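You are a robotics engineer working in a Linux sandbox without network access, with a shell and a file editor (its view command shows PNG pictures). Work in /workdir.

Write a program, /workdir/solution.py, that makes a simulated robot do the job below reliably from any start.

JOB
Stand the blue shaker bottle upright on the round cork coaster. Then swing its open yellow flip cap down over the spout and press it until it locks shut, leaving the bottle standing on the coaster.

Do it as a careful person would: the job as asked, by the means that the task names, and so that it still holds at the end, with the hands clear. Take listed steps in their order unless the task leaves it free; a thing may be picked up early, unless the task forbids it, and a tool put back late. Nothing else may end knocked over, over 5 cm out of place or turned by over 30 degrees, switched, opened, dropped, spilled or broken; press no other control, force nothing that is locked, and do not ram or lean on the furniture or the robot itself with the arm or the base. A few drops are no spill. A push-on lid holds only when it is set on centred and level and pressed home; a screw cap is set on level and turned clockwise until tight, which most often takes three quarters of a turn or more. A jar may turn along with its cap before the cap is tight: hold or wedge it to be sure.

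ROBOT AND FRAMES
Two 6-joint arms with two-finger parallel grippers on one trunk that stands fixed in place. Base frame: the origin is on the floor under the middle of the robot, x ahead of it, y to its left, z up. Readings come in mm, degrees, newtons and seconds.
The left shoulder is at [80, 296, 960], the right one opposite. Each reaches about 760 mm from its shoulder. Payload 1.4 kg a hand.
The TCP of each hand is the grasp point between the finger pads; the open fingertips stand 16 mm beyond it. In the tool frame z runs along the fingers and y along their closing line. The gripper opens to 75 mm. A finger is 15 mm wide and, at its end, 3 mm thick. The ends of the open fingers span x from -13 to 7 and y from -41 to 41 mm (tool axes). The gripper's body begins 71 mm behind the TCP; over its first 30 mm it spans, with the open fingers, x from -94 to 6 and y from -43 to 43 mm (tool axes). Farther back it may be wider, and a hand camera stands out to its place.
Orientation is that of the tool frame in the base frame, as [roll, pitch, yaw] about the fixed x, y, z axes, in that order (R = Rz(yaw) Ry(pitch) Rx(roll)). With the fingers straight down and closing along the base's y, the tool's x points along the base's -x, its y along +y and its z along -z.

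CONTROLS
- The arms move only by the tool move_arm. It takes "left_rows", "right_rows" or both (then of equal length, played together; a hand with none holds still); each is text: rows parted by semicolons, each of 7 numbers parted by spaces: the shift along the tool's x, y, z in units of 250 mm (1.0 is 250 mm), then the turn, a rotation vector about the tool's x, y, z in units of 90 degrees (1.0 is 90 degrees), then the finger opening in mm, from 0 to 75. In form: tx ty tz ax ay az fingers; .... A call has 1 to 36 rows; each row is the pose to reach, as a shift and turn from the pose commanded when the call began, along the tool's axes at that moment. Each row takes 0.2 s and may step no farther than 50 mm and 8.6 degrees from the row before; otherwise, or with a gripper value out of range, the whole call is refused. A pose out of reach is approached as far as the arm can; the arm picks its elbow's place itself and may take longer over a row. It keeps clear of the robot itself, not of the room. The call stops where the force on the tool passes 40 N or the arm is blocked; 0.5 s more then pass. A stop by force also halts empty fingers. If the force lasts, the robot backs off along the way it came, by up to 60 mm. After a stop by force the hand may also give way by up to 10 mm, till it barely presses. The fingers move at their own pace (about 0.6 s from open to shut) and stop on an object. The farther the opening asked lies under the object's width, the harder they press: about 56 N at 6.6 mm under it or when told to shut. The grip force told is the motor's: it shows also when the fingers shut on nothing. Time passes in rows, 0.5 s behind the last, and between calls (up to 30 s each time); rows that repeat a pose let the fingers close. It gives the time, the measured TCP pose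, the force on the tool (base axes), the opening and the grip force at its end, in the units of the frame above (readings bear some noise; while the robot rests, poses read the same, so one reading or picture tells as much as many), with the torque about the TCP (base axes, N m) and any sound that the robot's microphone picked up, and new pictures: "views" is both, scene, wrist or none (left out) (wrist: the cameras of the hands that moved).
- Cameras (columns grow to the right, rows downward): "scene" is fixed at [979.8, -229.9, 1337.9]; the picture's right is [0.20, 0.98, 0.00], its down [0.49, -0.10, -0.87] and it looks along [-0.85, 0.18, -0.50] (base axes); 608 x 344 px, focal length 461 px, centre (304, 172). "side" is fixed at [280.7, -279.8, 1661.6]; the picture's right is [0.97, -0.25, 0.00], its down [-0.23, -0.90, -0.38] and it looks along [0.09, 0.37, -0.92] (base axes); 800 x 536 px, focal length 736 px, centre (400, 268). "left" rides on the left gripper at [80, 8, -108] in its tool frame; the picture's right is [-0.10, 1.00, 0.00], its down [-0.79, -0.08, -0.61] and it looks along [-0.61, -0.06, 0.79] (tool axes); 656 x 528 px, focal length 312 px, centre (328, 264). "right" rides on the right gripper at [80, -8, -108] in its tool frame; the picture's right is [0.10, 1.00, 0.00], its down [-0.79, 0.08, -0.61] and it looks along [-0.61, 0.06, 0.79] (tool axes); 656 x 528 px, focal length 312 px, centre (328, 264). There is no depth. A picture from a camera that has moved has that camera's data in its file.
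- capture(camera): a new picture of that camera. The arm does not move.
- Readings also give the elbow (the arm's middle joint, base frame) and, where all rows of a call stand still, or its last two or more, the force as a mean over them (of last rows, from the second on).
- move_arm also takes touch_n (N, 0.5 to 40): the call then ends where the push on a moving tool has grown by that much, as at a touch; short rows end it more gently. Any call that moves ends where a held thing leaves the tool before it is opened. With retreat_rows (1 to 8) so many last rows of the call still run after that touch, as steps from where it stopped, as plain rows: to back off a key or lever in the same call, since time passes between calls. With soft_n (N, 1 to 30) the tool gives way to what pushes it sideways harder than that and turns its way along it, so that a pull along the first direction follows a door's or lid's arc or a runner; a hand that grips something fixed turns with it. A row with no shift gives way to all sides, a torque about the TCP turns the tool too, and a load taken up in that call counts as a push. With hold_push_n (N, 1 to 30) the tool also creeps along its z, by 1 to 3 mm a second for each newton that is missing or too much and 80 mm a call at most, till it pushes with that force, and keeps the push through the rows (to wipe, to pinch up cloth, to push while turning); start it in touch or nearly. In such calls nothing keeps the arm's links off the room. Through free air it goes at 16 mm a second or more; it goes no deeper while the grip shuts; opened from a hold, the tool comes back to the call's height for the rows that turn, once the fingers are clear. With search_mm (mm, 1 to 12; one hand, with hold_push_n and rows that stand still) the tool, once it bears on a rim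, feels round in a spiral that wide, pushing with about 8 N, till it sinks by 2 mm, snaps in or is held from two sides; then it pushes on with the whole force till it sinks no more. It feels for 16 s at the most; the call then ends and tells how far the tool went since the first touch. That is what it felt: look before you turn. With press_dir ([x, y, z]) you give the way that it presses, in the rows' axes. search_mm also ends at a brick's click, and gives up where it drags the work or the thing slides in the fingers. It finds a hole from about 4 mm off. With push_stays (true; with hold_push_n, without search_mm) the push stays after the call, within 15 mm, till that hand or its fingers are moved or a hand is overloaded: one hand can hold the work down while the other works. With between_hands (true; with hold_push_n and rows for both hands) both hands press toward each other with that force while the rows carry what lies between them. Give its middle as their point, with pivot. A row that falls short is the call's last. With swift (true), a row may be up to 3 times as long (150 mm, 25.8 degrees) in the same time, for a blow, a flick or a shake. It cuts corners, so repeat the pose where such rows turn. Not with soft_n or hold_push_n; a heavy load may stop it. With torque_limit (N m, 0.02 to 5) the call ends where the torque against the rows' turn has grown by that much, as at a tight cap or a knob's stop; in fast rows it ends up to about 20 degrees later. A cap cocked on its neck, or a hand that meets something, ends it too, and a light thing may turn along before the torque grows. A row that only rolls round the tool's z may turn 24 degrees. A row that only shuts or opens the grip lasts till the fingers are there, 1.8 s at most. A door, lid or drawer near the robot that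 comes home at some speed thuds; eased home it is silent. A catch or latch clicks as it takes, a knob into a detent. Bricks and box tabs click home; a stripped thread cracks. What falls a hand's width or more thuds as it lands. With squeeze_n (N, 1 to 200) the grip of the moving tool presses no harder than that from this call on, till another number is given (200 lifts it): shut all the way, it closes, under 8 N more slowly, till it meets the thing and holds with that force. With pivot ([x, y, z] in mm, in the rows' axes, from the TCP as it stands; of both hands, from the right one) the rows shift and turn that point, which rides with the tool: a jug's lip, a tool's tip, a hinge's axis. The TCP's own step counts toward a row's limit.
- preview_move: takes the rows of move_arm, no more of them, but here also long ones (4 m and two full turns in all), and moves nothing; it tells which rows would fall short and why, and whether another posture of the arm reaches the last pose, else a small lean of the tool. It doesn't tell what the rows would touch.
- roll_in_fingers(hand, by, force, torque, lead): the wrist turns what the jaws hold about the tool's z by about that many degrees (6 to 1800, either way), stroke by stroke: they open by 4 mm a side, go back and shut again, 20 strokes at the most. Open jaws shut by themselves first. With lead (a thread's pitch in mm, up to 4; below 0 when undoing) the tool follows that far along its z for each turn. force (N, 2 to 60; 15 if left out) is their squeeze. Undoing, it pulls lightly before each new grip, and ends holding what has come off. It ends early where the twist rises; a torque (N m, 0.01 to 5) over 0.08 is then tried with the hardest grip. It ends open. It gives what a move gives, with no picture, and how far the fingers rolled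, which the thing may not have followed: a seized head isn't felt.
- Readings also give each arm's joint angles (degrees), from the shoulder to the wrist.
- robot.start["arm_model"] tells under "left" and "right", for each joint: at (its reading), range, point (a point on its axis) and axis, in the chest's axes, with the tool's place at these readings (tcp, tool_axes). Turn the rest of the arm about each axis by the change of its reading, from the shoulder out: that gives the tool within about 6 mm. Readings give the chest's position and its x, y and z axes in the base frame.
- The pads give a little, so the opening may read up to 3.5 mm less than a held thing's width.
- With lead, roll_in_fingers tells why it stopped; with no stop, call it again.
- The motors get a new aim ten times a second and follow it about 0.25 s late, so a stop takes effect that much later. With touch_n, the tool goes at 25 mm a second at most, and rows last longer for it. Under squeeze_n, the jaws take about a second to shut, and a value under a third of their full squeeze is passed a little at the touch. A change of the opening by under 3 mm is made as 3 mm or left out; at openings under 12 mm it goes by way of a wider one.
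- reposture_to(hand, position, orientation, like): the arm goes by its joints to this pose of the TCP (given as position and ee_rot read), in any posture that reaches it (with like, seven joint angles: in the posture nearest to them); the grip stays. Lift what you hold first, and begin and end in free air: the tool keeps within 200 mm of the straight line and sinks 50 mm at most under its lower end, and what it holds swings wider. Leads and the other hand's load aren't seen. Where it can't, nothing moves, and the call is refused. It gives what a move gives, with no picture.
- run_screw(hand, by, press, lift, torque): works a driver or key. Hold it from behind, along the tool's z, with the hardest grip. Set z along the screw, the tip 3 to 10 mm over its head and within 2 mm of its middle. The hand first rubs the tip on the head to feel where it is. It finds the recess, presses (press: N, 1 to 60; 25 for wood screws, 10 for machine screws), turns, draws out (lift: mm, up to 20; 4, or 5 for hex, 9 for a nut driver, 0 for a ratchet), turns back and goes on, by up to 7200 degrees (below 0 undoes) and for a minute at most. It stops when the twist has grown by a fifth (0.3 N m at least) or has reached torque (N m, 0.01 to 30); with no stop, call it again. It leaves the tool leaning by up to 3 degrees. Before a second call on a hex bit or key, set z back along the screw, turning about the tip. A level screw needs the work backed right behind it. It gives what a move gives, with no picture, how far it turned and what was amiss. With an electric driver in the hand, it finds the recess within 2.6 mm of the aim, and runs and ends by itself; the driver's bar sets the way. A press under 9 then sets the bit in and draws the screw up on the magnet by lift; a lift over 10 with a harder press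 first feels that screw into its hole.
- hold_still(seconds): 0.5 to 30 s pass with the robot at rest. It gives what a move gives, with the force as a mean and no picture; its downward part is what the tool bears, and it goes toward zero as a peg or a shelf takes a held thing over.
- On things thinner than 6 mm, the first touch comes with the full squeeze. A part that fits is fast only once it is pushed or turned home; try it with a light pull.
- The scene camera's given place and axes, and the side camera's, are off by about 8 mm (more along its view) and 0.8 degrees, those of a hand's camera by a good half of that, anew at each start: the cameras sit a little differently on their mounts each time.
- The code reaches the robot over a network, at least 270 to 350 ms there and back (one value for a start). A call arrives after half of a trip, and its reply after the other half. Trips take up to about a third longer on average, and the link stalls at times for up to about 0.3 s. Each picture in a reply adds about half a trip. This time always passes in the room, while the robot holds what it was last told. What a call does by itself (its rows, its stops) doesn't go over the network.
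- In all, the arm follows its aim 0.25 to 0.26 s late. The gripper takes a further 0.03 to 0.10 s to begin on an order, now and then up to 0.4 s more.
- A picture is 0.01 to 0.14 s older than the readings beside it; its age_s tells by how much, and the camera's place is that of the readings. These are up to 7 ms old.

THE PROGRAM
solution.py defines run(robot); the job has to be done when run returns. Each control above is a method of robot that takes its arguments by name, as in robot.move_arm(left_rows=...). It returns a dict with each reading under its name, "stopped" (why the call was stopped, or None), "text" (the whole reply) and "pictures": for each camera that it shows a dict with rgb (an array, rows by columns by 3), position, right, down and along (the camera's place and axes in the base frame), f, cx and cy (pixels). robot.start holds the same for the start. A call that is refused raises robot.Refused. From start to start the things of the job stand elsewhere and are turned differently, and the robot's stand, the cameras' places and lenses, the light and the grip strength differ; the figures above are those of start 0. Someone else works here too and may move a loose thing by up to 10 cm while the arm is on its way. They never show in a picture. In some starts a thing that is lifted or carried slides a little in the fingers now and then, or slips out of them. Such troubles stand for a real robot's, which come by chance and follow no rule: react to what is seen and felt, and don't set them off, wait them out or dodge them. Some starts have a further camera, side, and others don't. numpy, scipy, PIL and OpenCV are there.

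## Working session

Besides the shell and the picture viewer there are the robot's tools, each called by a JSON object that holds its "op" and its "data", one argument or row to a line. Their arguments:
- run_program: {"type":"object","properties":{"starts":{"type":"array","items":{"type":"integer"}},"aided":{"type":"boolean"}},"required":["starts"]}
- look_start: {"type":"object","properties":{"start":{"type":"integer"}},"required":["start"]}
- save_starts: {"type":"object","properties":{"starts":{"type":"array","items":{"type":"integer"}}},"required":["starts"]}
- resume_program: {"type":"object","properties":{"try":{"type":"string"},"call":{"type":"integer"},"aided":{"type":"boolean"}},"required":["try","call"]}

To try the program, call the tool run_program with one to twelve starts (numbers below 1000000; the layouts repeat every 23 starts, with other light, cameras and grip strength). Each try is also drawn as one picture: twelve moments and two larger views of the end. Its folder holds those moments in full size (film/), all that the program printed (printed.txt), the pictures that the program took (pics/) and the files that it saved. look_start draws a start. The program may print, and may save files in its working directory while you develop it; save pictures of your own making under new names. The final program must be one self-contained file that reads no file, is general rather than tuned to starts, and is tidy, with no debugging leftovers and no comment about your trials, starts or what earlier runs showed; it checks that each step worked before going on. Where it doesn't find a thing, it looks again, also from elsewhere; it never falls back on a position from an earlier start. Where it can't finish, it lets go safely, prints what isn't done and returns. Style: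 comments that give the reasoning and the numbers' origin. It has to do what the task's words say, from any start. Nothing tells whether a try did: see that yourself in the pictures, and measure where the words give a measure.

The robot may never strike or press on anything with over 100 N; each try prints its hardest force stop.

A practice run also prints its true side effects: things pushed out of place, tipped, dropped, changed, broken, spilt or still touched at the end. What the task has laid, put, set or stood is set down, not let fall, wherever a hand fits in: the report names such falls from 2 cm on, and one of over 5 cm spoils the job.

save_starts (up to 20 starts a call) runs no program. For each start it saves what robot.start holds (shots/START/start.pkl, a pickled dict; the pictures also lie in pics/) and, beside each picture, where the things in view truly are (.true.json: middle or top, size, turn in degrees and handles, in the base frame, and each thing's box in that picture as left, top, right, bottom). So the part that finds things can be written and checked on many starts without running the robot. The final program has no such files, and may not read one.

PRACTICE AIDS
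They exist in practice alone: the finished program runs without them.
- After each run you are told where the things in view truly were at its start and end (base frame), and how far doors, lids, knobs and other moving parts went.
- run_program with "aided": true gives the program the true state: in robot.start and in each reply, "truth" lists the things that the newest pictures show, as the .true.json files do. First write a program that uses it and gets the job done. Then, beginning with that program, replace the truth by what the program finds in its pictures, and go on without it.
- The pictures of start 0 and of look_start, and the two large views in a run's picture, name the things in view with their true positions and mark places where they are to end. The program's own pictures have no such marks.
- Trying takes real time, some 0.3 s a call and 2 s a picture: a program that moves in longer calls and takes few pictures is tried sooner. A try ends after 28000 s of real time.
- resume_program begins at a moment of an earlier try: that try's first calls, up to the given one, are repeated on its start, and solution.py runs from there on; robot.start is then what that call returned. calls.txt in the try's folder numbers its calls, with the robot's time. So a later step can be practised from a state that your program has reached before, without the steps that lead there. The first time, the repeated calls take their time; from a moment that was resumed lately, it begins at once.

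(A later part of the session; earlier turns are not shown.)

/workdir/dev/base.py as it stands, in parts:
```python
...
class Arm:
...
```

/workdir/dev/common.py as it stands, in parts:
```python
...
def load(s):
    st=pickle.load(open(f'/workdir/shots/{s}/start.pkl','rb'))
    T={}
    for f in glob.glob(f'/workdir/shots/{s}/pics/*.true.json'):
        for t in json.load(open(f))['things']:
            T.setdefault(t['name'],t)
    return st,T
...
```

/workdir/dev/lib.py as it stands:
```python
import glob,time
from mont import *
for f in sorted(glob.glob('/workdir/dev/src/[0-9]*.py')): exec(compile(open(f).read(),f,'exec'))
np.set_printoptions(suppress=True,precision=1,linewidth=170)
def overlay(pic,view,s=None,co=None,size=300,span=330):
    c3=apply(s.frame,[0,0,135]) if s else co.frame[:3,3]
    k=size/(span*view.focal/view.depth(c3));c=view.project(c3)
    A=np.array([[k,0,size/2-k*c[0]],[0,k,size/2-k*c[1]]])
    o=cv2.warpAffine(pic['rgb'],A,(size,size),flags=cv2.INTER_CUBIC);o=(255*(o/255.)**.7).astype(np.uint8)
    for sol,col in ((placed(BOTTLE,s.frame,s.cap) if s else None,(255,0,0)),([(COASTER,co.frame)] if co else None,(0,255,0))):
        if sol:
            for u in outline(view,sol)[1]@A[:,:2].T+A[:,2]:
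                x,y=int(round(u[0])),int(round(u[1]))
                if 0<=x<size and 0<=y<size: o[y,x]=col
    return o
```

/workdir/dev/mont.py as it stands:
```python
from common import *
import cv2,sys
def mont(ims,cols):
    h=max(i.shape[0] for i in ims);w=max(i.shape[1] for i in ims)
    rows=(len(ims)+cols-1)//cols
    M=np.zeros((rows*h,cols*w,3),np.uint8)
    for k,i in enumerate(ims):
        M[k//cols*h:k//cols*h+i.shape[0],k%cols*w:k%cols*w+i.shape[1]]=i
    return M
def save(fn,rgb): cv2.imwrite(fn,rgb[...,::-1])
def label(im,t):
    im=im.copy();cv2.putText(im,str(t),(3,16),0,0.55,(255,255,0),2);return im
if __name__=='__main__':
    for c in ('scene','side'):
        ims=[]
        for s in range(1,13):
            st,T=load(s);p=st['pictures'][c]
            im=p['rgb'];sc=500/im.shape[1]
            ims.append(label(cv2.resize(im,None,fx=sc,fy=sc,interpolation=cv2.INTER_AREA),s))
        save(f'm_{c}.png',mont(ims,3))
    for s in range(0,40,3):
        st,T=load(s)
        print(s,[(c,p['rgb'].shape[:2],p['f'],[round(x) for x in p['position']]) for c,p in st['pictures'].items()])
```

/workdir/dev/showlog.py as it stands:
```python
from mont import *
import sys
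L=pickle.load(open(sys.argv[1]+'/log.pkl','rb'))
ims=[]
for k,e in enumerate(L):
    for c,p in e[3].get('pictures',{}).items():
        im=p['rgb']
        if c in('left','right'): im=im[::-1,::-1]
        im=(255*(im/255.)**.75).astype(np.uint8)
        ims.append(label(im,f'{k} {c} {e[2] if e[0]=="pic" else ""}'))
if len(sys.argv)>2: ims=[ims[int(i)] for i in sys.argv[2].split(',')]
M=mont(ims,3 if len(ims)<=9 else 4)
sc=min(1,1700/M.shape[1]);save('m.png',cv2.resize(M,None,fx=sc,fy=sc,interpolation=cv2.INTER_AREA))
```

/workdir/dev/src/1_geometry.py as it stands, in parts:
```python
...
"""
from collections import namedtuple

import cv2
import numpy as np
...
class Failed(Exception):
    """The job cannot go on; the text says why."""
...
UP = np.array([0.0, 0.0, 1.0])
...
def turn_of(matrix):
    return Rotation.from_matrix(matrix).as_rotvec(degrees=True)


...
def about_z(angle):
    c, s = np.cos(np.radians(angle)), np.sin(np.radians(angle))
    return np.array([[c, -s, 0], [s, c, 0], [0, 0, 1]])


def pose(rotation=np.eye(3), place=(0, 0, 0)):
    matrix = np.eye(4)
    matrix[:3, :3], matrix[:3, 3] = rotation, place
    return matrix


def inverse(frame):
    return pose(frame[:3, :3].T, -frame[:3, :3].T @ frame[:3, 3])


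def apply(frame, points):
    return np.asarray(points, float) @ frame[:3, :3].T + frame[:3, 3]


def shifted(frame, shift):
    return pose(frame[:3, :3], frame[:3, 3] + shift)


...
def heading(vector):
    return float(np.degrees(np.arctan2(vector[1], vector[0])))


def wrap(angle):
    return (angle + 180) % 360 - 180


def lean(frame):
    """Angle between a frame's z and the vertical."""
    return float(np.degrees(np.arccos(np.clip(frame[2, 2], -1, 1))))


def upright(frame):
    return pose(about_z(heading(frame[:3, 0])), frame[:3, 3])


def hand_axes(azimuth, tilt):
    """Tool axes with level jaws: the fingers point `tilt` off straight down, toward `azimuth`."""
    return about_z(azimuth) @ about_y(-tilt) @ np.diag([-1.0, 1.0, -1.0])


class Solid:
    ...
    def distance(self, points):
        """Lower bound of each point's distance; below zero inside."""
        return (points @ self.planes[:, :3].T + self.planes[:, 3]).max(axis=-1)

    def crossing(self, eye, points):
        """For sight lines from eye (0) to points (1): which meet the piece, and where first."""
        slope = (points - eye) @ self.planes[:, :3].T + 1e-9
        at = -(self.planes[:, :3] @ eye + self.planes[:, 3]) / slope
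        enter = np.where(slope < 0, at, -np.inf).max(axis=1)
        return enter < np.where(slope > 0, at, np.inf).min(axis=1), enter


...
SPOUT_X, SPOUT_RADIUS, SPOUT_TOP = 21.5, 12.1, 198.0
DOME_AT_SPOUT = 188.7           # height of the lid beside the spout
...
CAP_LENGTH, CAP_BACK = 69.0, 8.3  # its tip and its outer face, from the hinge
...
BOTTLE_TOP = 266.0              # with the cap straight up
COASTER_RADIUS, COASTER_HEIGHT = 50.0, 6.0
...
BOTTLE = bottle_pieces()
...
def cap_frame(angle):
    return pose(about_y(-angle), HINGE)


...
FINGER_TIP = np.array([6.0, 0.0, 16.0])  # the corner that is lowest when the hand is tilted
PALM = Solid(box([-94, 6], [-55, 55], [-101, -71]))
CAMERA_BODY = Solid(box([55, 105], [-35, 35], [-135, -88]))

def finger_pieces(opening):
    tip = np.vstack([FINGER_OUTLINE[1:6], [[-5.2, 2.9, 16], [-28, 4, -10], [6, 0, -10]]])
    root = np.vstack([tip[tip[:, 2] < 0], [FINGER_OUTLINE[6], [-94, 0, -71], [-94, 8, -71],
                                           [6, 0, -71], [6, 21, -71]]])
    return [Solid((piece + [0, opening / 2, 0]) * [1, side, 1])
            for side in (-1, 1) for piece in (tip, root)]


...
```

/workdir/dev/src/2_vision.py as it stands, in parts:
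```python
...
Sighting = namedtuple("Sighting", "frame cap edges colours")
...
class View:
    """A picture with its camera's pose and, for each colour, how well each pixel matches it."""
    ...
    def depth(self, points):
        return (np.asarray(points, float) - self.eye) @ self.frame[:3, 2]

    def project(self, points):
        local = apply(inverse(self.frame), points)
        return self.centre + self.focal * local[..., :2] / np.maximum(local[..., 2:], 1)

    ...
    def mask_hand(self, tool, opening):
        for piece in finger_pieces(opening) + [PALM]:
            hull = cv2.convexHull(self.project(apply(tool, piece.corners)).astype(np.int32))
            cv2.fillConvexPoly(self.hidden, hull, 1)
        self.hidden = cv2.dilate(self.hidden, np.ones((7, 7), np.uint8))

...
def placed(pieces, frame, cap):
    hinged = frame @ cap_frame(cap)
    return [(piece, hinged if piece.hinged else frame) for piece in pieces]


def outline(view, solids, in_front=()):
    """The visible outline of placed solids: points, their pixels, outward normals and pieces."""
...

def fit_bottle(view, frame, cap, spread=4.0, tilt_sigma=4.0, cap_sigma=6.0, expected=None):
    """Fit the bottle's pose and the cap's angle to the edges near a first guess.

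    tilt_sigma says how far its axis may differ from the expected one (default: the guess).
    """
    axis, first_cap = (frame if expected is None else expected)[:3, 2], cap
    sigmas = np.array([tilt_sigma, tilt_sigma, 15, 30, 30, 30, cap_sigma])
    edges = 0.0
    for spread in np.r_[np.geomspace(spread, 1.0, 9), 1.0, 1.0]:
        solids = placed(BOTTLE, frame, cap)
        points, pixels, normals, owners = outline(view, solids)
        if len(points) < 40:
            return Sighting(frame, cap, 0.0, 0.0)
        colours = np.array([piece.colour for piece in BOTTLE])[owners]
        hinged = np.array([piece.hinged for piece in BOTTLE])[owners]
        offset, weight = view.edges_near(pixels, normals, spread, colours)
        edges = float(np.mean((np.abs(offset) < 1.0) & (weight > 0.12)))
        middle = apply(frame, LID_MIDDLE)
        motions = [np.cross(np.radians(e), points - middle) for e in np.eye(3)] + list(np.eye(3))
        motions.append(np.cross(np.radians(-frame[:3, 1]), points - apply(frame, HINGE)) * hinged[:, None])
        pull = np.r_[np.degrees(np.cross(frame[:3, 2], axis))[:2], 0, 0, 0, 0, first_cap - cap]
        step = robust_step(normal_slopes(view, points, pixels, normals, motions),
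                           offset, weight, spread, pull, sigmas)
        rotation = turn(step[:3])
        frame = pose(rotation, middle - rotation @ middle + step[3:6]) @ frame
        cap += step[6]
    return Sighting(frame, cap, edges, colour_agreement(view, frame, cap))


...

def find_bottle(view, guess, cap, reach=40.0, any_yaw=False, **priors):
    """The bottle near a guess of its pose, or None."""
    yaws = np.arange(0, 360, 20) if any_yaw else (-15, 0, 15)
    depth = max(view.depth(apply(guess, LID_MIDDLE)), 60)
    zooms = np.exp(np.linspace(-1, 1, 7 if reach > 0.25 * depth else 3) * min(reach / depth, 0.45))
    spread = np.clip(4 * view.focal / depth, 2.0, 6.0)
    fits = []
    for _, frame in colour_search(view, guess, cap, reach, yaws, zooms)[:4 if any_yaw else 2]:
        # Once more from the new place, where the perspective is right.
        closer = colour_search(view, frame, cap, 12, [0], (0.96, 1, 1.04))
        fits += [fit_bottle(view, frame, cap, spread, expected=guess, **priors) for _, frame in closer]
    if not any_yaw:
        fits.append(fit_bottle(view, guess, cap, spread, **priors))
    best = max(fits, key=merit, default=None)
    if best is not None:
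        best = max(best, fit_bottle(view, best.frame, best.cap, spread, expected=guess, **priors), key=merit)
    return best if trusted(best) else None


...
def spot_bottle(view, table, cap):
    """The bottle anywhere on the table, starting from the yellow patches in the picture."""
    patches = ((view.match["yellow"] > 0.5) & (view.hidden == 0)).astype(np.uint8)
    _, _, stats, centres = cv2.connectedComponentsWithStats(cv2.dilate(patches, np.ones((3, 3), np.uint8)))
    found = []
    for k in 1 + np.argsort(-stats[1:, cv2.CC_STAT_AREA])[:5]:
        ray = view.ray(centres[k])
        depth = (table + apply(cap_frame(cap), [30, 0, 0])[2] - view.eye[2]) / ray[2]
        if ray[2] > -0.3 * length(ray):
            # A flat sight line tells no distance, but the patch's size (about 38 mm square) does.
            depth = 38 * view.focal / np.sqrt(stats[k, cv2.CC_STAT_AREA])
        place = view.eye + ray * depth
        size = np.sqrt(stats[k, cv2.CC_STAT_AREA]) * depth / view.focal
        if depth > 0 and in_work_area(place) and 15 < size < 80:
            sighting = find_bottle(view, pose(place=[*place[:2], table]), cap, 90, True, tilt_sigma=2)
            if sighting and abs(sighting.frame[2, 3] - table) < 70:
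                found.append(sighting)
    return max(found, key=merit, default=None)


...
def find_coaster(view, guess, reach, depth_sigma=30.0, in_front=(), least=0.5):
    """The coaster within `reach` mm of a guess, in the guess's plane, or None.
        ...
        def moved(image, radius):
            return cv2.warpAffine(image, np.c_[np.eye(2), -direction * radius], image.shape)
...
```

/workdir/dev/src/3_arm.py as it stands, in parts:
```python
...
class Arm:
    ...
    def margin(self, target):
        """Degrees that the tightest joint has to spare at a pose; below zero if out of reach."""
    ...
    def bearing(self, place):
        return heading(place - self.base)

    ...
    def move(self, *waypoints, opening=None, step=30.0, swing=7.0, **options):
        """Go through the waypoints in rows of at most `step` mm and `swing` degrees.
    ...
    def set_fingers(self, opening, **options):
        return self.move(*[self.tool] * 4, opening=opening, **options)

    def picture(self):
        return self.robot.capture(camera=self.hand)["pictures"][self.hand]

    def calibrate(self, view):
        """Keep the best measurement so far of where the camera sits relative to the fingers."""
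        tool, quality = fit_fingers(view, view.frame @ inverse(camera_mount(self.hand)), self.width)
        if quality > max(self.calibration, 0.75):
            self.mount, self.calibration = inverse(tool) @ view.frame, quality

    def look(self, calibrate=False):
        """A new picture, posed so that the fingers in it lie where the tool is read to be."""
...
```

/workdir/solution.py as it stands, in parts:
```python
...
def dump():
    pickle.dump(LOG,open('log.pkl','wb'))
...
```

```bash
cd /workdir/dev; export OMP_NUM_THREADS=1; python showlog.py ../runs/005_start0; python - <<'E'
import pickle
L=pickle.load(open('/workdir/runs/005_start0/log.pkl','rb'))
for e in L[:3]:
    print(e[0],e[1],{k:v for k,v in e[3].items() if k not in('pictures',)})
E
cat /workdir/start0/pics/*.true.json 2>/dev/null | head -50; ls /workdir/start0/pics /workdir/runs/005_start0
```

```text
move right {'stopped': None, 'text': "clock: 1.9\nleft_position: [389.9, 224.0, 886.4]\nleft_ee_rot: [179.8, 0.7, -180.0]\nleft_wrist_force: [-0.2, -0.4, -1.3]\nleft_ft_torque: [-0.01, 0.02, 0.0]\nleft_gripper_width: 75.0\nleft_grip_force: 0.0\nleft_joint angles: [11.6, 26.1, 0.0, 93.7, 59.5, 90.3, 11.7]\nleft_elbow: [193.0, 272.0, 1197.0]\nright_position: [367.7, -332.9, 999.8]\nright_ee_rot: [-179.7, -0.8, 179.9]\nright_wrist_force: [2.4, 0.7, -1.3]\nright_ft_torque: [-0.02, -0.03, -0.02]\nright_gripper_width: 75.0\nright_grip_force: 0.0\nright_joint angles: [-5.2, 19.0, 0.0, 78.0, 83.7, 90.4, -5.1]\nright_elbow: [166.0, -310.1, 1210.1]\nright joints allow a turn about the tool's z of: [130.0, -110.0]\nchest position: [0.1, -0.1, 960.1]\nchest axes: [[1.0, 0.0, 0.0], [0.0, 1.0, 0.0], [0.0, 0.0, 1.0]]", 'clock': 1.9, 'left_position': [389.9, 224.0, 886.4], 'left_ee_rot': [179.8, 0.7, -180.0], 'left_wrist_force':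 [-0.2, -0.4, -1.3], 'left_ft_torque': [-0.01, 0.02, 0.0], 'left_gripper_width': 75.0, 'left_grip_force': 0.0, 'left_joint angles': [11.6, 26.1, 0.0, 93.7, 59.5, 90.3, 11.7], 'left_elbow': [193.0, 272.0, 1197.0], 'right_position': [367.7, -332.9, 999.8], 'right_ee_rot': [-179.7, -0.8, 179.9], 'right_wrist_force': [2.4, 0.7, -1.3], 'right_ft_torque': [-0.02, -0.03, -0.02], 'right_gripper_width': 75.0, 'right_grip_force': 0.0, 'right_joint angles': [-5.2, 19.0, 0.0, 78.0, 83.7, 90.4, -5.1], 'right_elbow': [166.0, -310.1, 1210.1], "right joints allow a turn about the tool's z of": [130.0, -110.0], 'chest position': [0.1, -0.1, 960.1], 'chest axes': [[1.0, 0.0, 0.0], [0.0, 1.0, 0.0], [0.0, 0.0, 1.0]], 'truth': [{'name': 'shaker bottle', 'centre': [491.0, -150.0, 789.0], 'size': [87.0, 87.0, 168.0], 'yaw': -46.0, 'tilt': 0, 'foot_top_z': [705.0, 873.0]}, {'name': 'coaster', 'centre': [313.0, -25.0, 708.0], 'size': [100.0, 100.0, 6.0], 'yaw': -3.0, 'tilt': 0, 'foot_top_z': [705.0, 711.0]}, {'name': 'flip cap', 'centre': [525.0, -117.0, 930.0], 'handles': [[536.0, -107.0, 956.0]], 'moves': 'turns', 'axis': [-0.69, 0.72, 0.0], 'pivot': [509.0, -133.0, 901.0], 'now': 120.0, 'shut_open': [0.0, 140.0]}, {'name': 'shaker lid', 'centre': [491.0, -150.0, 881.0], 'size': [97.0, 97.0, 50.0], 'yaw': -46.0, 'tilt': 0, 'foot_top_z': [856.0, 906.0]}, {'name': 'pothos in a red pot', 'centre': [476.0, 460.0, 884.0], 'size': [391.0, 365.0, 343.0], 'yaw': -45.0, 'tilt': 0, 'foot_top_z': [713.0, 1056.0]}, {'name': 'carry loop', 'centre': [523.0, -118.0, 907.0], 'moves': 'turns', 'axis': [-0.69, 0.72, 0.0], 'pivot': [509.0, -133.0, 901.0], 'now': 80.0, 'shut_open': [0.0, 95.0]}, {'name': 'plant saucer', 'centre': [484.0, 470.0, 714.0], 'size': [156.0, 152.0, 18.0], 'yaw': -45.0, 'tilt': 0, 'foot_top_z':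 [705.0, 723.0]}, {'name': 'mug', 'centre': [735.0, 71.0, 752.0], 'size': [116.0, 78.0, 95.0], 'yaw': -85.0, 'tilt': 0, 'foot_top_z': [705.0, 800.0], 'handles': [[740.0, 17.0, 760.0]]}]}
move right {'stopped': None, 'text': "clock: 6.0\nleft_position: [389.9, 224.0, 886.4]\nleft_ee_rot: [179.8, 0.7, -180.0]\nleft_wrist_force: [0.1, 0.7, 0.3]\nleft_mean force: [-0.5, 0.4, -0.52]\nleft_ft_torque: [0.01, 0.01, 0.0]\nleft_gripper_width: 75.0\nleft_grip_force: 0.1\nleft_joint angles: [11.6, 26.1, 0.0, 93.7, 59.5, 90.3, 11.7]\nleft_elbow: [193.0, 272.0, 1197.0]\nright_position: [444.9, -98.9, 960.4]\nright_ee_rot: [177.5, 55.1, 132.9]\nright_wrist_force: [-0.4, -0.4, 1.9]\nright_mean force: [-0.11, 0.12, 1.6]\nright_ft_torque: [0.04, 0.04, 0.01]\nright_gripper_width: 75.0\nright_grip_force: 0.1\nright_joint angles: [42.4, 30.5, 0.0, 78.4, 66.1, 145.0, 85.6]\nright_elbow: [173.9, -196.1, 1188.0]\nright joints allow a turn about the tool's z of: [30.0, -210.0]\nchest position: [0.1, -0.1, 960.1]\nchest axes: [[1.0, 0.0, 0.0], [0.0, 1.0, 0.0], [0.0, 0.0, 1.0]]", 'clock': 6.0, 'left_position': [389.9, 224.0, 886.4], 'left_ee_rot': [179.8, 0.7, -180.0], 'left_wrist_force': [0.1, 0.7, 0.3], 'left_mean force': [-0.5, 0.4, -0.52], 'left_ft_torque': [0.01, 0.01, 0.0], 'left_gripper_width': 75.0, 'left_grip_force': 0.1, 'left_joint angles': [11.6, 26.1, 0.0, 93.7, 59.5, 90.3, 11.7], 'left_elbow': [193.0, 272.0, 1197.0], 'right_position': [444.9, -98.9, 960.4], 'right_ee_rot': [177.5, 55.1, 132.9], 'right_wrist_force': [-0.4, -0.4, 1.9], 'right_mean force': [-0.11, 0.12, 1.6], 'right_ft_torque': [0.04, 0.04, 0.01], 'right_gripper_width': 75.0, 'right_grip_force': 0.1, 'right_joint angles': [42.4, 30.5, 0.0, 78.4, 66.1, 145.0, 85.6], 'right_elbow': [173.9, -196.1, 1188.0], "right joints allow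 a turn about the tool's z of": [30.0, -210.0], 'chest position': [0.1, -0.1, 960.1], 'chest axes': [[1.0, 0.0, 0.0], [0.0, 1.0, 0.0], [0.0, 0.0, 1.0]], 'truth': [{'name': 'shaker bottle', 'centre': [491.0, -150.0, 789.0], 'size': [87.0, 87.0, 168.0], 'yaw': -46.0, 'tilt': 0, 'foot_top_z': [705.0, 873.0]}, {'name': 'coaster', 'centre': [313.0, -25.0, 708.0], 'size': [100.0, 100.0, 6.0], 'yaw': -3.0, 'tilt': 0, 'foot_top_z': [705.0, 711.0]}, {'name': 'flip cap', 'centre': [525.0, -117.0, 930.0], 'handles': [[536.0, -107.0, 956.0]], 'moves': 'turns', 'axis': [-0.69, 0.72, 0.0], 'pivot': [509.0, -133.0, 901.0], 'now': 120.0, 'shut_open': [0.0, 140.0]}, {'name': 'carry loop', 'centre': [523.0, -118.0, 907.0], 'moves': 'turns', 'axis': [-0.69, 0.72, 0.0], 'pivot': [509.0, -133.0, 901.0], 'now': 80.0, 'shut_open': [0.0, 95.0]}, {'name': 'shaker lid', 'centre': [491.0, -150.0, 881.0], 'size': [97.0, 97.0, 50.0], 'yaw': -46.0, 'tilt': 0, 'foot_top_z': [856.0, 906.0]}, {'name': 'pothos in a red pot', 'centre': [476.0, 460.0, 884.0], 'size': [391.0, 365.0, 343.0], 'yaw': -45.0, 'tilt': 0, 'foot_top_z': [713.0, 1056.0]}, {'name': 'plant saucer', 'centre': [484.0, 470.0, 714.0], 'size': [156.0, 152.0, 18.0], 'yaw': -45.0, 'tilt': 0, 'foot_top_z': [705.0, 723.0]}, {'name': 'second walnut drawer', 'centre': [540.0, -142.0, 622.0], 'handles': [[421.0, -261.0, 639.0]], 'moves': 'slides', 'axis': [-0.71, -0.71, 0.0], 'now': 0.0, 'shut_open': [0.0, 270.0]}, {'name': 'mug', 'centre': [735.0, 71.0, 752.0], 'size': [116.0, 78.0, 95.0], 'yaw': -85.0, 'tilt': 0, 'foot_top_z': [705.0, 800.0], 'handles': [[740.0, 17.0, 760.0]]}]}
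pic right {'stopped': None, 'text': 'taken', 'taken': '', 'truth': [{'name': 'shaker bottle', 'centre': [491.0, -150.0, 789.0], 'size': [87.0, 87.0, 168.0], 'yaw': -46.0, 'tilt': 0, 'foot_top_z': [705.0, 873.0]}, {'name': 'coaster', 'centre': [313.0, -25.0, 708.0], 'size': [100.0, 100.0, 6.0], 'yaw': -3.0, 'tilt': 0, 'foot_top_z': [705.0, 711.0]}, {'name': 'flip cap', 'centre': [525.0, -117.0, 930.0], 'handles': [[536.0, -107.0, 956.0]], 'moves': 'turns', 'axis': [-0.69, 0.72, 0.0], 'pivot': [509.0, -133.0, 901.0], 'now': 120.0, 'shut_open': [0.0, 140.0]}, {'name': 'carry loop', 'centre': [523.0, -118.0, 907.0], 'moves': 'turns', 'axis': [-0.69, 0.72, 0.0], 'pivot': [509.0, -133.0, 901.0], 'now': 80.0, 'shut_open': [0.0, 95.0]}, {'name': 'shaker lid', 'centre': [491.0, -150.0, 881.0], 'size': [97.0, 97.0, 50.0], 'yaw': -46.0, 'tilt': 0, 'foot_top_z': [856.0, 906.0]}, {'name': 'pothos in a red pot', 'centre': [476.0, 460.0, 884.0], 'size': [391.0, 365.0, 343.0], 'yaw': -45.0, 'tilt': 0, 'foot_top_z': [713.0, 1056.0]}, {'name': 'plant saucer', 'centre': [484.0, 470.0, 714.0], 'size': [156.0, 152.0, 18.0], 'yaw': -45.0, 'tilt': 0, 'foot_top_z': [705.0, 723.0]}, {'name': 'second walnut drawer', 'centre': [540.0, -142.0, 622.0], 'handles': [[421.0, -261.0, 639.0]], 'moves': 'slides', 'axis': [-0.71, -0.71, 0.0], 'now': 0.0, 'shut_open': [0.0, 270.0]}, {'name': 'mug', 'centre': [735.0, 71.0, 752.0], 'size': [116.0, 78.0, 95.0], 'yaw': -85.0, 'tilt': 0, 'foot_top_z': [705.0, 800.0], 'handles': [[740.0, 17.0, 760.0]]}]}
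/workdir/runs/005_start0:
calls.txt
film
film.png
log.pkl
pics
printed.txt
solution.py

/workdir/start0/pics:
000_left.json
000_left.png
000_right.json
000_right.png
000_scene.json
000_scene.png
000_side.json
000_side.png
```

View /workdir/dev/m.png

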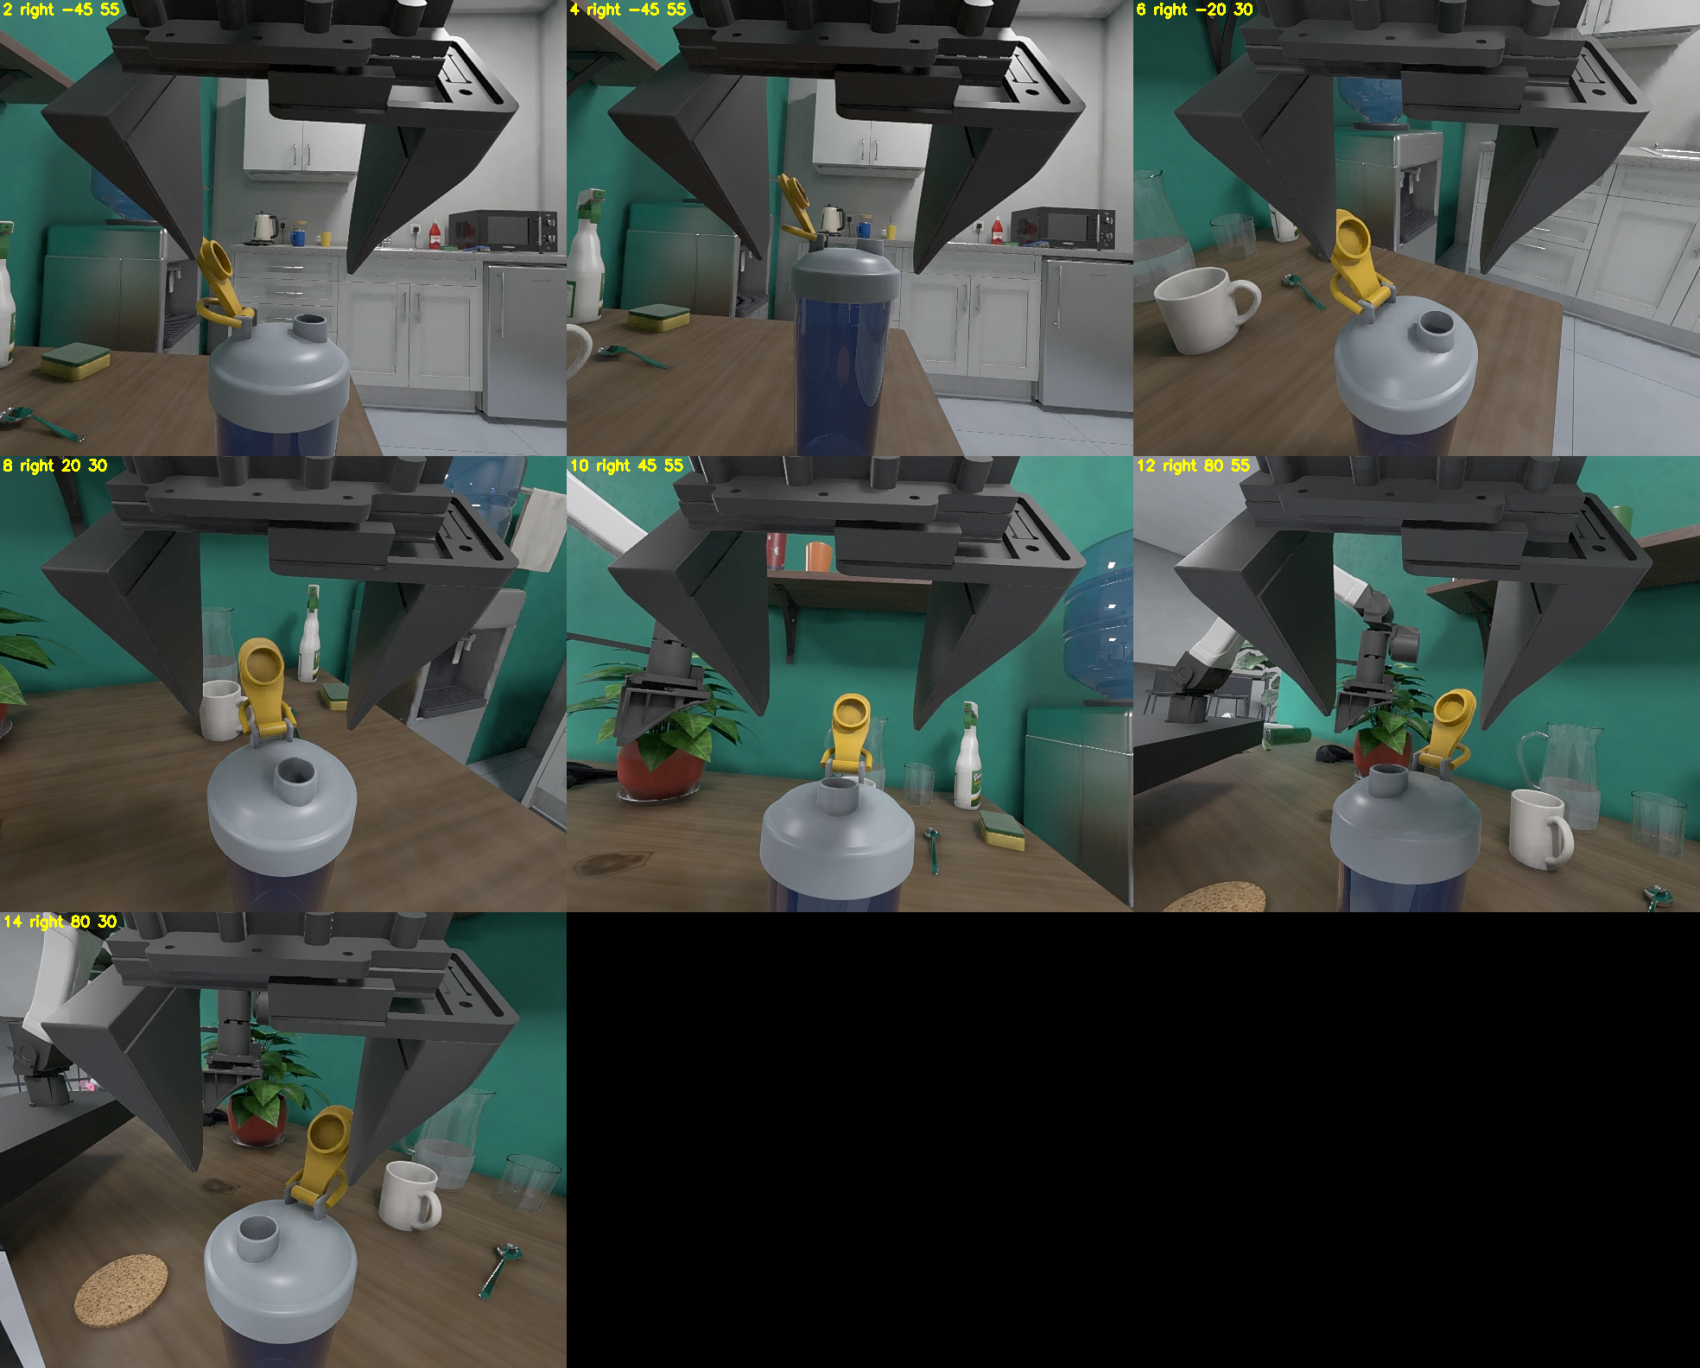

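View /workdir/start0/pics/000_scene.png

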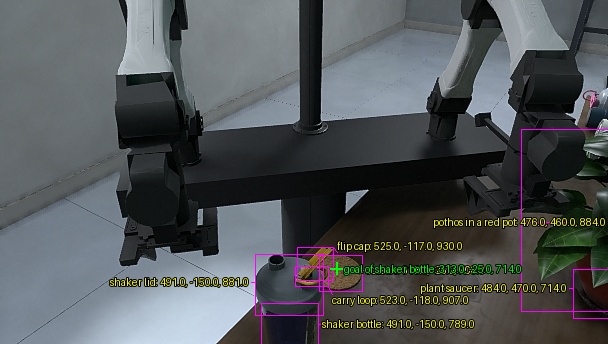

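```bash
cd /workdir/dev; export OMP_NUM_THREADS=1
python - <<'E'
import re
p='src/1_geometry.py';s=open(p).read()
s=s.replace("from collections import namedtuple\n","from collections import namedtuple\nfrom functools import lru_cache\n")
s=s.replace("def finger_pieces(opening):","@lru_cache(maxsize=None)\ndef finger_pieces(opening):")
s=s.replace('''    def crossing(self''','''    def skin(self, spacing=4.0):
        """Points all over the faces."""
        shares = np.array([[a, b, 12 - a - b] for a in range(13) for b in range(13 - a)]) / 12
        points = (shares @ self.corners[ConvexHull(self.corners).simplices]).reshape(-1, 3)
        return points[np.unique((points / spacing).round(), axis=0, return_index=True)[1]]

    def crossing(self''')
open(p,'w').write(s)
E
cat > src/4_plan.py <<'E'


# ------------------------------------------------------------------ planning
# Hand poses here are in the bottle's frame. An azimuth of 0 points the fingers
# from the hinge toward the spout.

APPROACH_OPENING = 40.0   # 8 mm of room on each side of the spout
CARRY_HEIGHT = 28.0       # clears the coaster despite the arm's sag, yet a slip falls only a little
LOOK_BACK = 130.0         # from this far behind the spout the camera sees nearly all of the bottle
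PRESS_AT = 44.0           # distance from the hinge: over the spout, and inside the foot's rim
AMPLE_MARGIN = 20.0       # degrees of joint travel; more to spare is no better

FITTINGS = [(piece.skin(), piece.hinged) for piece in BOTTLE[4:]]  # hinge, cap and loop


def fitting_points(cap):
    return np.vstack([apply(cap_frame(cap), points) if hinged else points for points, hinged in FITTINGS])


def clearance(tool, opening, points):
    local = apply(inverse(tool), points)
    return min(piece.distance(local).min() for piece in finger_pieces(opening) + [PALM, CAMERA_BODY])


def tip_at(point, azimuth, tilt):
    axes = hand_axes(azimuth, tilt)
    return pose(axes, point - axes @ FINGER_TIP)


def backed(tool, distance):
    return tool @ pose(place=[0, 0, -distance])


def grip_pose(azimuth, tilt):
    """The fingertips rest on the lid on both sides of the spout.

    The spout is only 9 mm high, so the tips' lowest corner goes close to its middle,
    on the side that leaves the flatter edge of the pad across it.
    """
    past = np.interp(tilt, [30, 55], [-1.5, 3.0])
    return tip_at([SPOUT_X, 0, DOME_AT_SPOUT] + past * about_z(azimuth)[:, 0], azimuth, tilt)


def look_pose(azimuth, tilt):
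    """Behind the bottle and with the fingertips over its top, even if it has been moved."""
    return tip_at(UP * (BOTTLE_TOP + 15) - LOOK_BACK * about_z(azimuth)[:, 0], azimuth, tilt)


def swing_path(azimuth, tilt, cap):
    """The shut fingertips come down behind the open cap and follow its back round the hinge."""
    arc = [apply(cap_frame(angle), [np.interp(angle, [30, 90], [PRESS_AT, 52]), 0, CAP_BACK])
           for angle in np.linspace(cap + 15, 12, int(abs(cap) / 8) + 2)]
    behind = arc[0] + 25 * cap_frame(min(cap, 90))[:3, 2]
    above = np.r_[behind[:2], BOTTLE_TOP + 15]
    return [tip_at(point, azimuth, tilt) for point in [above, behind] + arc]


def ease(arm, frame, poses):
    """The least joint margin over poses given in a frame."""
    return min(AMPLE_MARGIN, *(arm.margin(frame @ tool) for tool in poses))


def plan_swing(arm, bottle, cap):
    """(score, azimuth, tilt) of the best way to swing the cap down.

    A slanted hand from behind pushes square on the cap. A steep one or one from the
    front meets it at so flat an angle that friction could jam it and tip the bottle.
    """
    options = []
    for azimuth in range(-105, 106, 15):
        if abs(wrap(heading(bottle[:3, 0]) + azimuth - arm.bearing(bottle[:3, 3]))) > 80:
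            continue
        for tilt in (40, 50, 60, 70):
            path = swing_path(azimuth, tilt, cap)
            score = ease(arm, bottle, [path[0], path[1], path[len(path) // 2], path[-1]])
            options.append((score - max(abs(azimuth) - 45, 0) / 6 - abs(tilt - 50) / 10, azimuth, tilt))
    return max(options, default=(-99, 0, 50))


def plan_carry(arm, bottle, cap, coaster):
    """(azimuth, tilt) of the grip and the bottle's yaw on the coaster.

    The hand has to pass the open cap, reach both places, and leave the bottle turned so
    that it can get behind the cap afterward.
    """
    fittings = fitting_points(cap)
    stands = {yaw: pose(about_z(yaw), coaster + UP * COASTER_HEIGHT) for yaw in range(0, 360, 15)}
    swings = {yaw: plan_swing(arm, stand, cap)[0] for yaw, stand in stands.items()}
    options = []
    for azimuth in range(-180, 180, 10):
        for tilt in (35, 45, 55, 65, 75):
            grip = grip_pose(azimuth, tilt)
            poses = [grip, shifted(grip, UP * CARRY_HEIGHT), backed(grip, 70)]
            pick = ease(arm, bottle, poses)
            if pick < 2:
                continue
            room = min(clearance(backed(grip, back), APPROACH_OPENING, fittings) for back in (0, 20, 45, 70))
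            if room < 3:
                continue
            for yaw, stand in stands.items():
                if swings[yaw] > 0:
                    scores = [pick, 1.5 * min(room, 14), ease(arm, stand, poses), swings[yaw]]
                    turned = abs(wrap(yaw - heading(bottle[:3, 0])))
                    options.append((min(scores) + 0.2 * sum(scores) - abs(tilt - 55) / 10 - turned / 60,
                                    min(scores), azimuth, tilt, yaw))
    options = [option for option in options if option[1] > 2]
    if not options:
        raise Failed("the arm cannot reach both the bottle and the coaster")
    return max(options)[2:]
E
cat > t7.py <<'E'
from lib import *
class R: pass
for s in range(23):
    st,T=load(s);r=R();r.start=st;a=Arm(r,'right')
    b=T['shaker bottle'];B=pose(about_z(b['yaw']-90),[*b['centre'][:2],705]);C=np.array([*T['coaster']['centre'][:2],705.])
    t=time.time()
    try: az,tilt,yaw=plan_carry(a,B,120,C)
    except Failed as e: print(s,e);continue
    g=grip_pose(az,tilt);S=pose(about_z(yaw),C+UP*6);sw=plan_swing(a,S,120)
    print(s,B[:2,3],C[:2],'az',az,'tilt',tilt,'rel pick %.0f place %.0f'%(wrap(b['yaw']-90+az-a.bearing(B[:3,3])),wrap(yaw+az-a.bearing(C))),'m %.0f %.0f look %.0f'%(a.margin(B@g),a.margin(S@g),a.margin(B@look_pose(az,tilt))),'room %.0f'%min(clearance(backed(g,k),40.,fitting_points(120)) for k in (0,20,45,70)),'swing %.0f'%sw[0],sw[1:],'rel %.0f'%wrap(yaw+sw[1]-a.bearing(C)),'%.1fs'%(time.time()-t))
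E
python t7.py
```

```text
0 [ 491. -150.] [313. -25.] az 120 tilt 55 rel pick -35 place 28 m 33 34 look 20 room 16 swing 20 (45, 50) rel -47 1.6s
1 [616. -98.] [355. -51.] az 0 tilt 45 rel pick -1 place -25 m 27 47 look 61 room 10 swing 20 (45, 50) rel 20 1.1s
2 [ 704. -129.] [371. 120.] az 140 tilt 55 rel pick -24 place 42 m 24 26 look 39 room 17 swing 16 (60, 60) rel -38 1.0s
3 [621. -76.] [400.  54.] az 130 tilt 55 rel pick -49 place 39 m 24 28 look 17 room 16 swing 20 (45, 50) rel -46 1.0s
4 [ 564. -136.] [412. 101.] az -110 tilt 55 rel pick 41 place -39 m 29 29 look 19 room 17 swing 20 (-30, 50) rel 41 1.0s
5 [583. -17.] [450. 165.] az 100 tilt 55 rel pick 24 place 35 m 43 27 look 37 room 17 swing 20 (45, 50) rel -20 0.8s
6 [ 576. -165.] [434. 113.] az -90 tilt 55 rel pick -30 place -48 m 37 23 look 28 room 15 swing 20 (0, 50) rel 42 0.9s
7 [517.  22.] [379. -37.] az 120 tilt 55 rel pick -31 place 35 m 38 28 look 28 room 16 swing 20 (45, 50) rel -40 1.0s
8 [ 581. -108.] [568.  39.] az 90 tilt 55 rel pick 31 place 26 m 36 33 look 28 room 15 swing 20 (45, 50) rel -19 1.4s
9 [ 559. -194.] [502. -33.] az 120 tilt 55 rel pick -23 place 44 m 45 25 look 35 room 16 swing 20 (45, 50) rel -31 1.8s
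10 [ 654. -122.] [369.  79.] az 120 tilt 55 rel pick 7 place 39 m 46 27 look 58 room 16 swing 20 (45, 50) rel -36 1.5s
11 [ 594. -209.] [482.   6.] az 120 tilt 55 rel pick 4 place 39 m 61 28 look 53 room 16 swing 20 (45, 50) rel -36 1.7s
12 [564. -15.] [330. 159.] az 120 tilt 55 rel pick 30 place 45 m 37 24 look 30 room 16 swing 20 (45, 50) rel -30 1.3s
13 [ 631. -111.] [460. -88.] az -110 tilt 55 rel pick 50 place -18 m 23 46 look 14 room 17 swing 20 (-45, 50) rel 47 1.4s
14 [713. -72.] [507.  35.] az -90 tilt 65 rel pick 7 place -22 m 29 40 look 58 room 15 swing 20 (-30, 50) rel 38 1.0s
15 [ 608. -153.] [407.  88.] az 0 tilt 45 rel pick -14 place -48 m 37 33 look 52 room 10 swing 20 (45, 50) rel -3 1.2s
16 [639. -78.] [412. -45.] az 130 tilt 55 rel pick 4 place 34 m 48 30 look 63 room 16 swing 20 (45, 50) rel -51 1.3s
17 [ 493. -149.] [363.  84.] az -90 tilt 55 rel pick -38 place -37 m 28 30 look 18 room 15 swing 20 (-15, 50) rel 38 1.4s
18 [564. -34.] [474.  66.] az -120 tilt 55 rel pick 48 place -41 m 24 27 look 16 room 16 swing 20 (-45, 50) rel 34 1.4s
19 [649. -71.] [403. -38.] az -90 tilt 55 rel pick 5 place -7 m 39 45 look 62 room 15 swing 20 (-45, 50) rel 38 1.2s
20 [ 701. -218.] [361. -54.] az -140 tilt 55 rel pick 29 place -29 m 31 33 look 33 room 17 swing 17 (-60, 50) rel 51 1.3s
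21 [ 646. -133.] [366. 206.] az 90 tilt 55 rel pick 35 place 31 m 25 36 look 26 room 15 swing 20 (45, 50) rel -14 1.1s
22 [603. -98.] [456. 169.] az 90 tilt 55 rel pick -6 place 25 m 59 32 look 59 room 15 swing 20 (45, 50) rel -20 1.2s
```

```bash
cd /workdir/dev; export OMP_NUM_THREADS=1
python - <<'E'
p='src/4_plan.py';s=open(p).read()
s=s.replace("    for azimuth in range(-180, 180, 10):\n        for tilt in (35","    for azimuth in range(50, 311, 10):  # from straight behind, the cap would hide the spout\n        for tilt in (35")
open(p,'w').write(s)
p='src/2_vision.py';s=open(p).read()
s=s.replace('''def fit_bottle(view, frame, cap, spread=4.0, tilt_sigma=4.0, cap_sigma=6.0, expected=None):
    """Fit the bottle's pose and the cap's angle to the edges near a first guess.

    tilt_sigma says how far its axis may differ from the expected one (default: the guess).
    """
    axis, first_cap = (frame if expected is None else expected)[:3, 2], cap
    sigmas = np.array([tilt_sigma, tilt_sigma, 15, 30, 30, 30, cap_sigma])
''','''def fit_bottle(view, frame, cap, spread, expected, tilt_sigma=4.0, yaw_sigma=None, cap_sigma=6.0):
    """Fit the bottle's pose and the cap's angle to the edges near a first guess.

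    The sigmas say how far its tilt and yaw may be from the expected pose's (None: any
    yaw), and its cap from the angle given.
    """
    first_cap = cap
    sigmas = np.array([tilt_sigma, tilt_sigma, yaw_sigma or 15, 30, 30, 30, cap_sigma])
''')
s=s.replace('''        pull = np.r_[np.degrees(np.cross(frame[:3, 2], axis))[:2], 0, 0, 0, 0, first_cap - cap]
''','''        pull = np.r_[np.degrees(np.cross(frame[:3, 2], expected[:3, 2]))[:2],
                     wrap(heading(expected[:3, 0]) - heading(frame[:3, 0])) if yaw_sigma else 0,
                     0, 0, 0, first_cap - cap]
''')
s=s.replace('''def find_bottle(view, guess, cap, reach=40.0, any_yaw=False, **priors):
    """The bottle near a guess of its pose, or None."""
    yaws''','''def find_bottle(view, guess, cap, reach, **priors):
    """The bottle within `reach` mm of a guess of its pose, or None."""
    any_yaw = not priors.get("yaw_sigma")
    yaws''')
s=s.replace("fit_bottle(view, frame, cap, spread, expected=guess, **priors)","fit_bottle(view, frame, cap, spread, guess, **priors)")
s=s.replace("fit_bottle(view, guess, cap, spread, **priors)","fit_bottle(view, guess, cap, spread, guess, **priors)")
s=s.replace("fit_bottle(view, best.frame, best.cap, spread, expected=guess, **priors)","fit_bottle(view, best.frame, best.cap, spread, guess, **priors)")
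s=s.replace("cap, 90, True, tilt_sigma=2)","cap, 90, tilt_sigma=2)")
s=s.replace("finger_pieces(opening) + [PALM]:\n            hull","finger_pieces(round(opening)) + [PALM]:\n            hull")
open(p,'w').write(s)
E
cat > debug.py <<'E'


# ---- development only
import pickle, time as _time
np.set_printoptions(suppress=True, precision=1, linewidth=170)
LOG = []
def _truth(r):
    t = r.get('truth')
    if not t: return {}
    return {x['name']: x for x in (t['things'] if isinstance(t, dict) else t)}
def tline(r):
    T = _truth(r); o = ''
    if 'shaker bottle' in T:
        b = T['shaker bottle']; o += ' B%s tilt%s yaw%s' % (b['centre'], b['tilt'], b['yaw'])
    if 'shaker lid' in T: o += ' L%s' % T['shaker lid']['centre']
    if 'flip cap' in T: o += ' cap%s' % T['flip cap']['now']
    if 'coaster' in T: o += ' C%s' % T['coaster']['centre']
    return o.replace('.0', '')
class Spy:
    def __init__(s, robot): s.r = robot; s.start = robot.start; s.Refused = robot.Refused; s.n = 0; s.last = robot.start
    def __getattr__(s, name):
        def call(**kw):
            r = getattr(s.r, name)(**kw); s.n += 1; s.last = r
            LOG.append((name, s.n, kw, r))
            if name in ('move_arm', 'hold_still'):
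                h = 'left' if 'left_rows' in kw else 'right'
                extra = [l for l in r['text'].split('\n') if not l.startswith(('clock', 'left', 'right', 'chest'))]
                print('#%d t%.0f %s p%s F%s w%.1f' % (s.n, r['clock'], h[0], np.array(r[h + '_position']), np.array(r[h + '_wrist_force']), r[h + '_gripper_width']), r['stopped'] or '', ' | '.join(extra), tline(r))
            return r
        return call
def _wrap(name):
    inner = globals()[name]
    def outer(view, *a, **k):
        s = inner(view, *a, **k)
        LOG.append((name, view.rgb, view.frame.copy(), view.focal, view.centre, view.hidden.copy(), [x if not isinstance(x, list) else None for x in a], {q: v for q, v in k.items() if q != 'in_front'}, None if s is None else tuple(s)))
        print('  ', len(LOG) - 1, name, 'none' if s is None else '%s lid%s yaw %.0f lean %.1f cap %.1f q %.2f %.2f' % (s.frame[:3, 3], apply(s.frame, LID_MIDDLE), heading(s.frame[:3, 0]), lean(s.frame), s.cap, s.edges, s.colours))
        return s
    globals()[name] = outer
_wrap('find_bottle'); _wrap('find_coaster')
_vinit = View.__init__
def _vi(self, picture):
    _vinit(self, picture); self.rgb = picture['rgb']
View.__init__ = _vi
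_run = run
def run(robot):
    try: _run(Spy(robot))
    finally: pickle.dump(LOG, open('log.pkl', 'wb'))
E
cat > ex4.py <<'E'


def run(robot):
    a = Arm(robot, 'right'); l = Arm(robot, 'left')
    a.calibrate(View(robot.start['pictures']['right']))
    v = View(robot.start['pictures']['side'])
    s = spot_bottle(v, 705, 120); co = find_coaster(v, pose(place=[500, 0, 705]), 450, 10)
    B = upright(s.frame); B[2, 3] = 705
    az, tilt, yaw = plan_carry(a, B, 120, co.frame[:3, 3]); print(az, tilt, yaw)
    l.move(shifted(l.tool, [-60, 30, 110]), pose(hand_axes(-65, 20), [240, 340, 1060]))
    a.move(shifted(a.tool, [-30, -20, 110]), B @ look_pose(az, tilt))
    s = find_bottle(a.look(True), B, 120, 60, yaw_sigma=8)
    g = grip_pose(az, tilt)
    for T in (shifted(backed(g, 50), UP * 10), shifted(g, UP * 14), shifted(g, UP * 14)):
        a.move(s.frame @ T, opening=APPROACH_OPENING, step=10, swing=3)
        s = find_bottle(a.look(), s.frame, s.cap, 20, yaw_sigma=4)
        print('err', apply(inverse(s.frame) @ a.tool, FINGER_TIP) - apply(T, FINGER_TIP))
    T = shifted(g, -UP * 2)
    a.move(s.frame @ T, step=3)
    s = find_bottle(a.look(), s.frame, s.cap, 20, yaw_sigma=4)
    print('err', apply(inverse(s.frame) @ a.tool, FINGER_TIP) - apply(g, FINGER_TIP))
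    a.set_fingers(0)
    s = find_bottle(a.look(), s.frame, s.cap, 20, yaw_sigma=4)
    print('err', apply(inverse(s.frame) @ a.tool, FINGER_TIP) - apply(g, FINGER_TIP))
    held = inverse(a.tool) @ s.frame
    for k in range(3):
        a.move(shifted(a.tool, UP * 12), step=3)
        s = find_bottle(a.look(), a.tool @ held, s.cap, 20, yaw_sigma=4)
        print('in hand', apply(inverse(s.frame) @ a.tool, FINGER_TIP) - apply(g, FINGER_TIP), turn_of((inverse(held) @ inverse(a.tool) @ s.frame)[:3, :3]))
    S = pose(about_z(yaw), co.frame[:3, 3]); S[2, 3] = s.frame[2, 3]
    a.move(S @ inverse(held), step=10, swing=3)
    s = find_bottle(a.look(), a.tool @ held, s.cap, 20, yaw_sigma=4)
    print('in hand', apply(inverse(s.frame) @ a.tool, FINGER_TIP) - apply(g, FINGER_TIP), turn_of((inverse(held) @ inverse(a.tool) @ s.frame)[:3, :3]))
    for c in ('scene', 'side', 'left'):
        v = l.look(True) if c == 'left' else View(robot.capture(camera=c)['pictures'][c])
        b = find_bottle(v, s.frame, s.cap, 50, yaw_sigma=6)
        find_coaster(v, co.frame, 130, 15, placed(BOTTLE, b.frame, b.cap) if b else (), least=0.3)
    for k in range(8):
        a.move(shifted(a.tool, -UP * 6), step=3)
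E
cat > mk.sh <<'E'
#!/bin/bash
cd /workdir/dev; cat "$@" > ../solution.py
E
chmod +x mk.sh; ./mk.sh src/[1-4]*.py ex4.py debug.py
cat > sl.py <<'E'
# overlays of the fits in a run: sl.py RUN [indices] [size]
from lib import *
import sys
def mkview(e):
    F=e[2];v=View({'rgb':e[1],'right':F[:3,0],'down':F[:3,1],'along':F[:3,2],'position':F[:3,3],'f':e[3],'cx':e[4][0],'cy':e[4][1]});v.hidden=e[5];return v
def getlog(run): return pickle.load(open(glob.glob(f'/workdir/runs/{run}*')[0]+'/log.pkl','rb'))
if __name__=='__main__':
    L=getlog(sys.argv[1]);ims=[]
    idx=[int(i) for i in sys.argv[2].split(',')] if len(sys.argv)>2 and sys.argv[2]!='all' else range(len(L))
    size=int(sys.argv[3]) if len(sys.argv)>3 else 400
    for k in idx:
        e=L[k]
        if not e[0].startswith('find'): continue
        v=mkview(e);s=Sighting(*e[-1]) if e[-1] else None
        fr=s.frame if s else e[6][0]
        isb=e[0]=='find_bottle'
        c3=apply(fr,[0,0,(185 if v.depth(apply(fr,[0,0,185]))<200 else 135) if isb else 20]);span=150 if v.depth(c3)<200 else 330 if isb else 220
        kk=size/(span*v.focal/v.depth(c3));c=v.project(c3)
        if v.frame[2,1]>0 or e[3]<380: kk=-kk
        A=np.array([[kk,0,size/2-kk*c[0]],[0,kk,size/2-kk*c[1]]])
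        o=cv2.warpAffine(e[1],A,(size,size),flags=cv2.INTER_CUBIC);o=(255*(o/255.)**.7).astype(np.uint8)
        if s:
            for u in outline(v,placed(BOTTLE,s.frame,s.cap) if isb else [(COASTER,s.frame)])[1]@A[:,:2].T+A[:,2]:
                x,y=int(round(u[0])),int(round(u[1]))
                if 0<=x<size and 0<=y<size: o[y,x]=(255,0,0) if isb else (0,255,0)
        ims.append(label(o,f'{k} '+('%.2f %.2f c%.0f'%(s.edges,s.colours,s.cap) if s else 'none')))
    save('/workdir/dev/m.png',mont(ims,min(len(ims),max(1,1650//size))))
E
```

```text
(no output)
```

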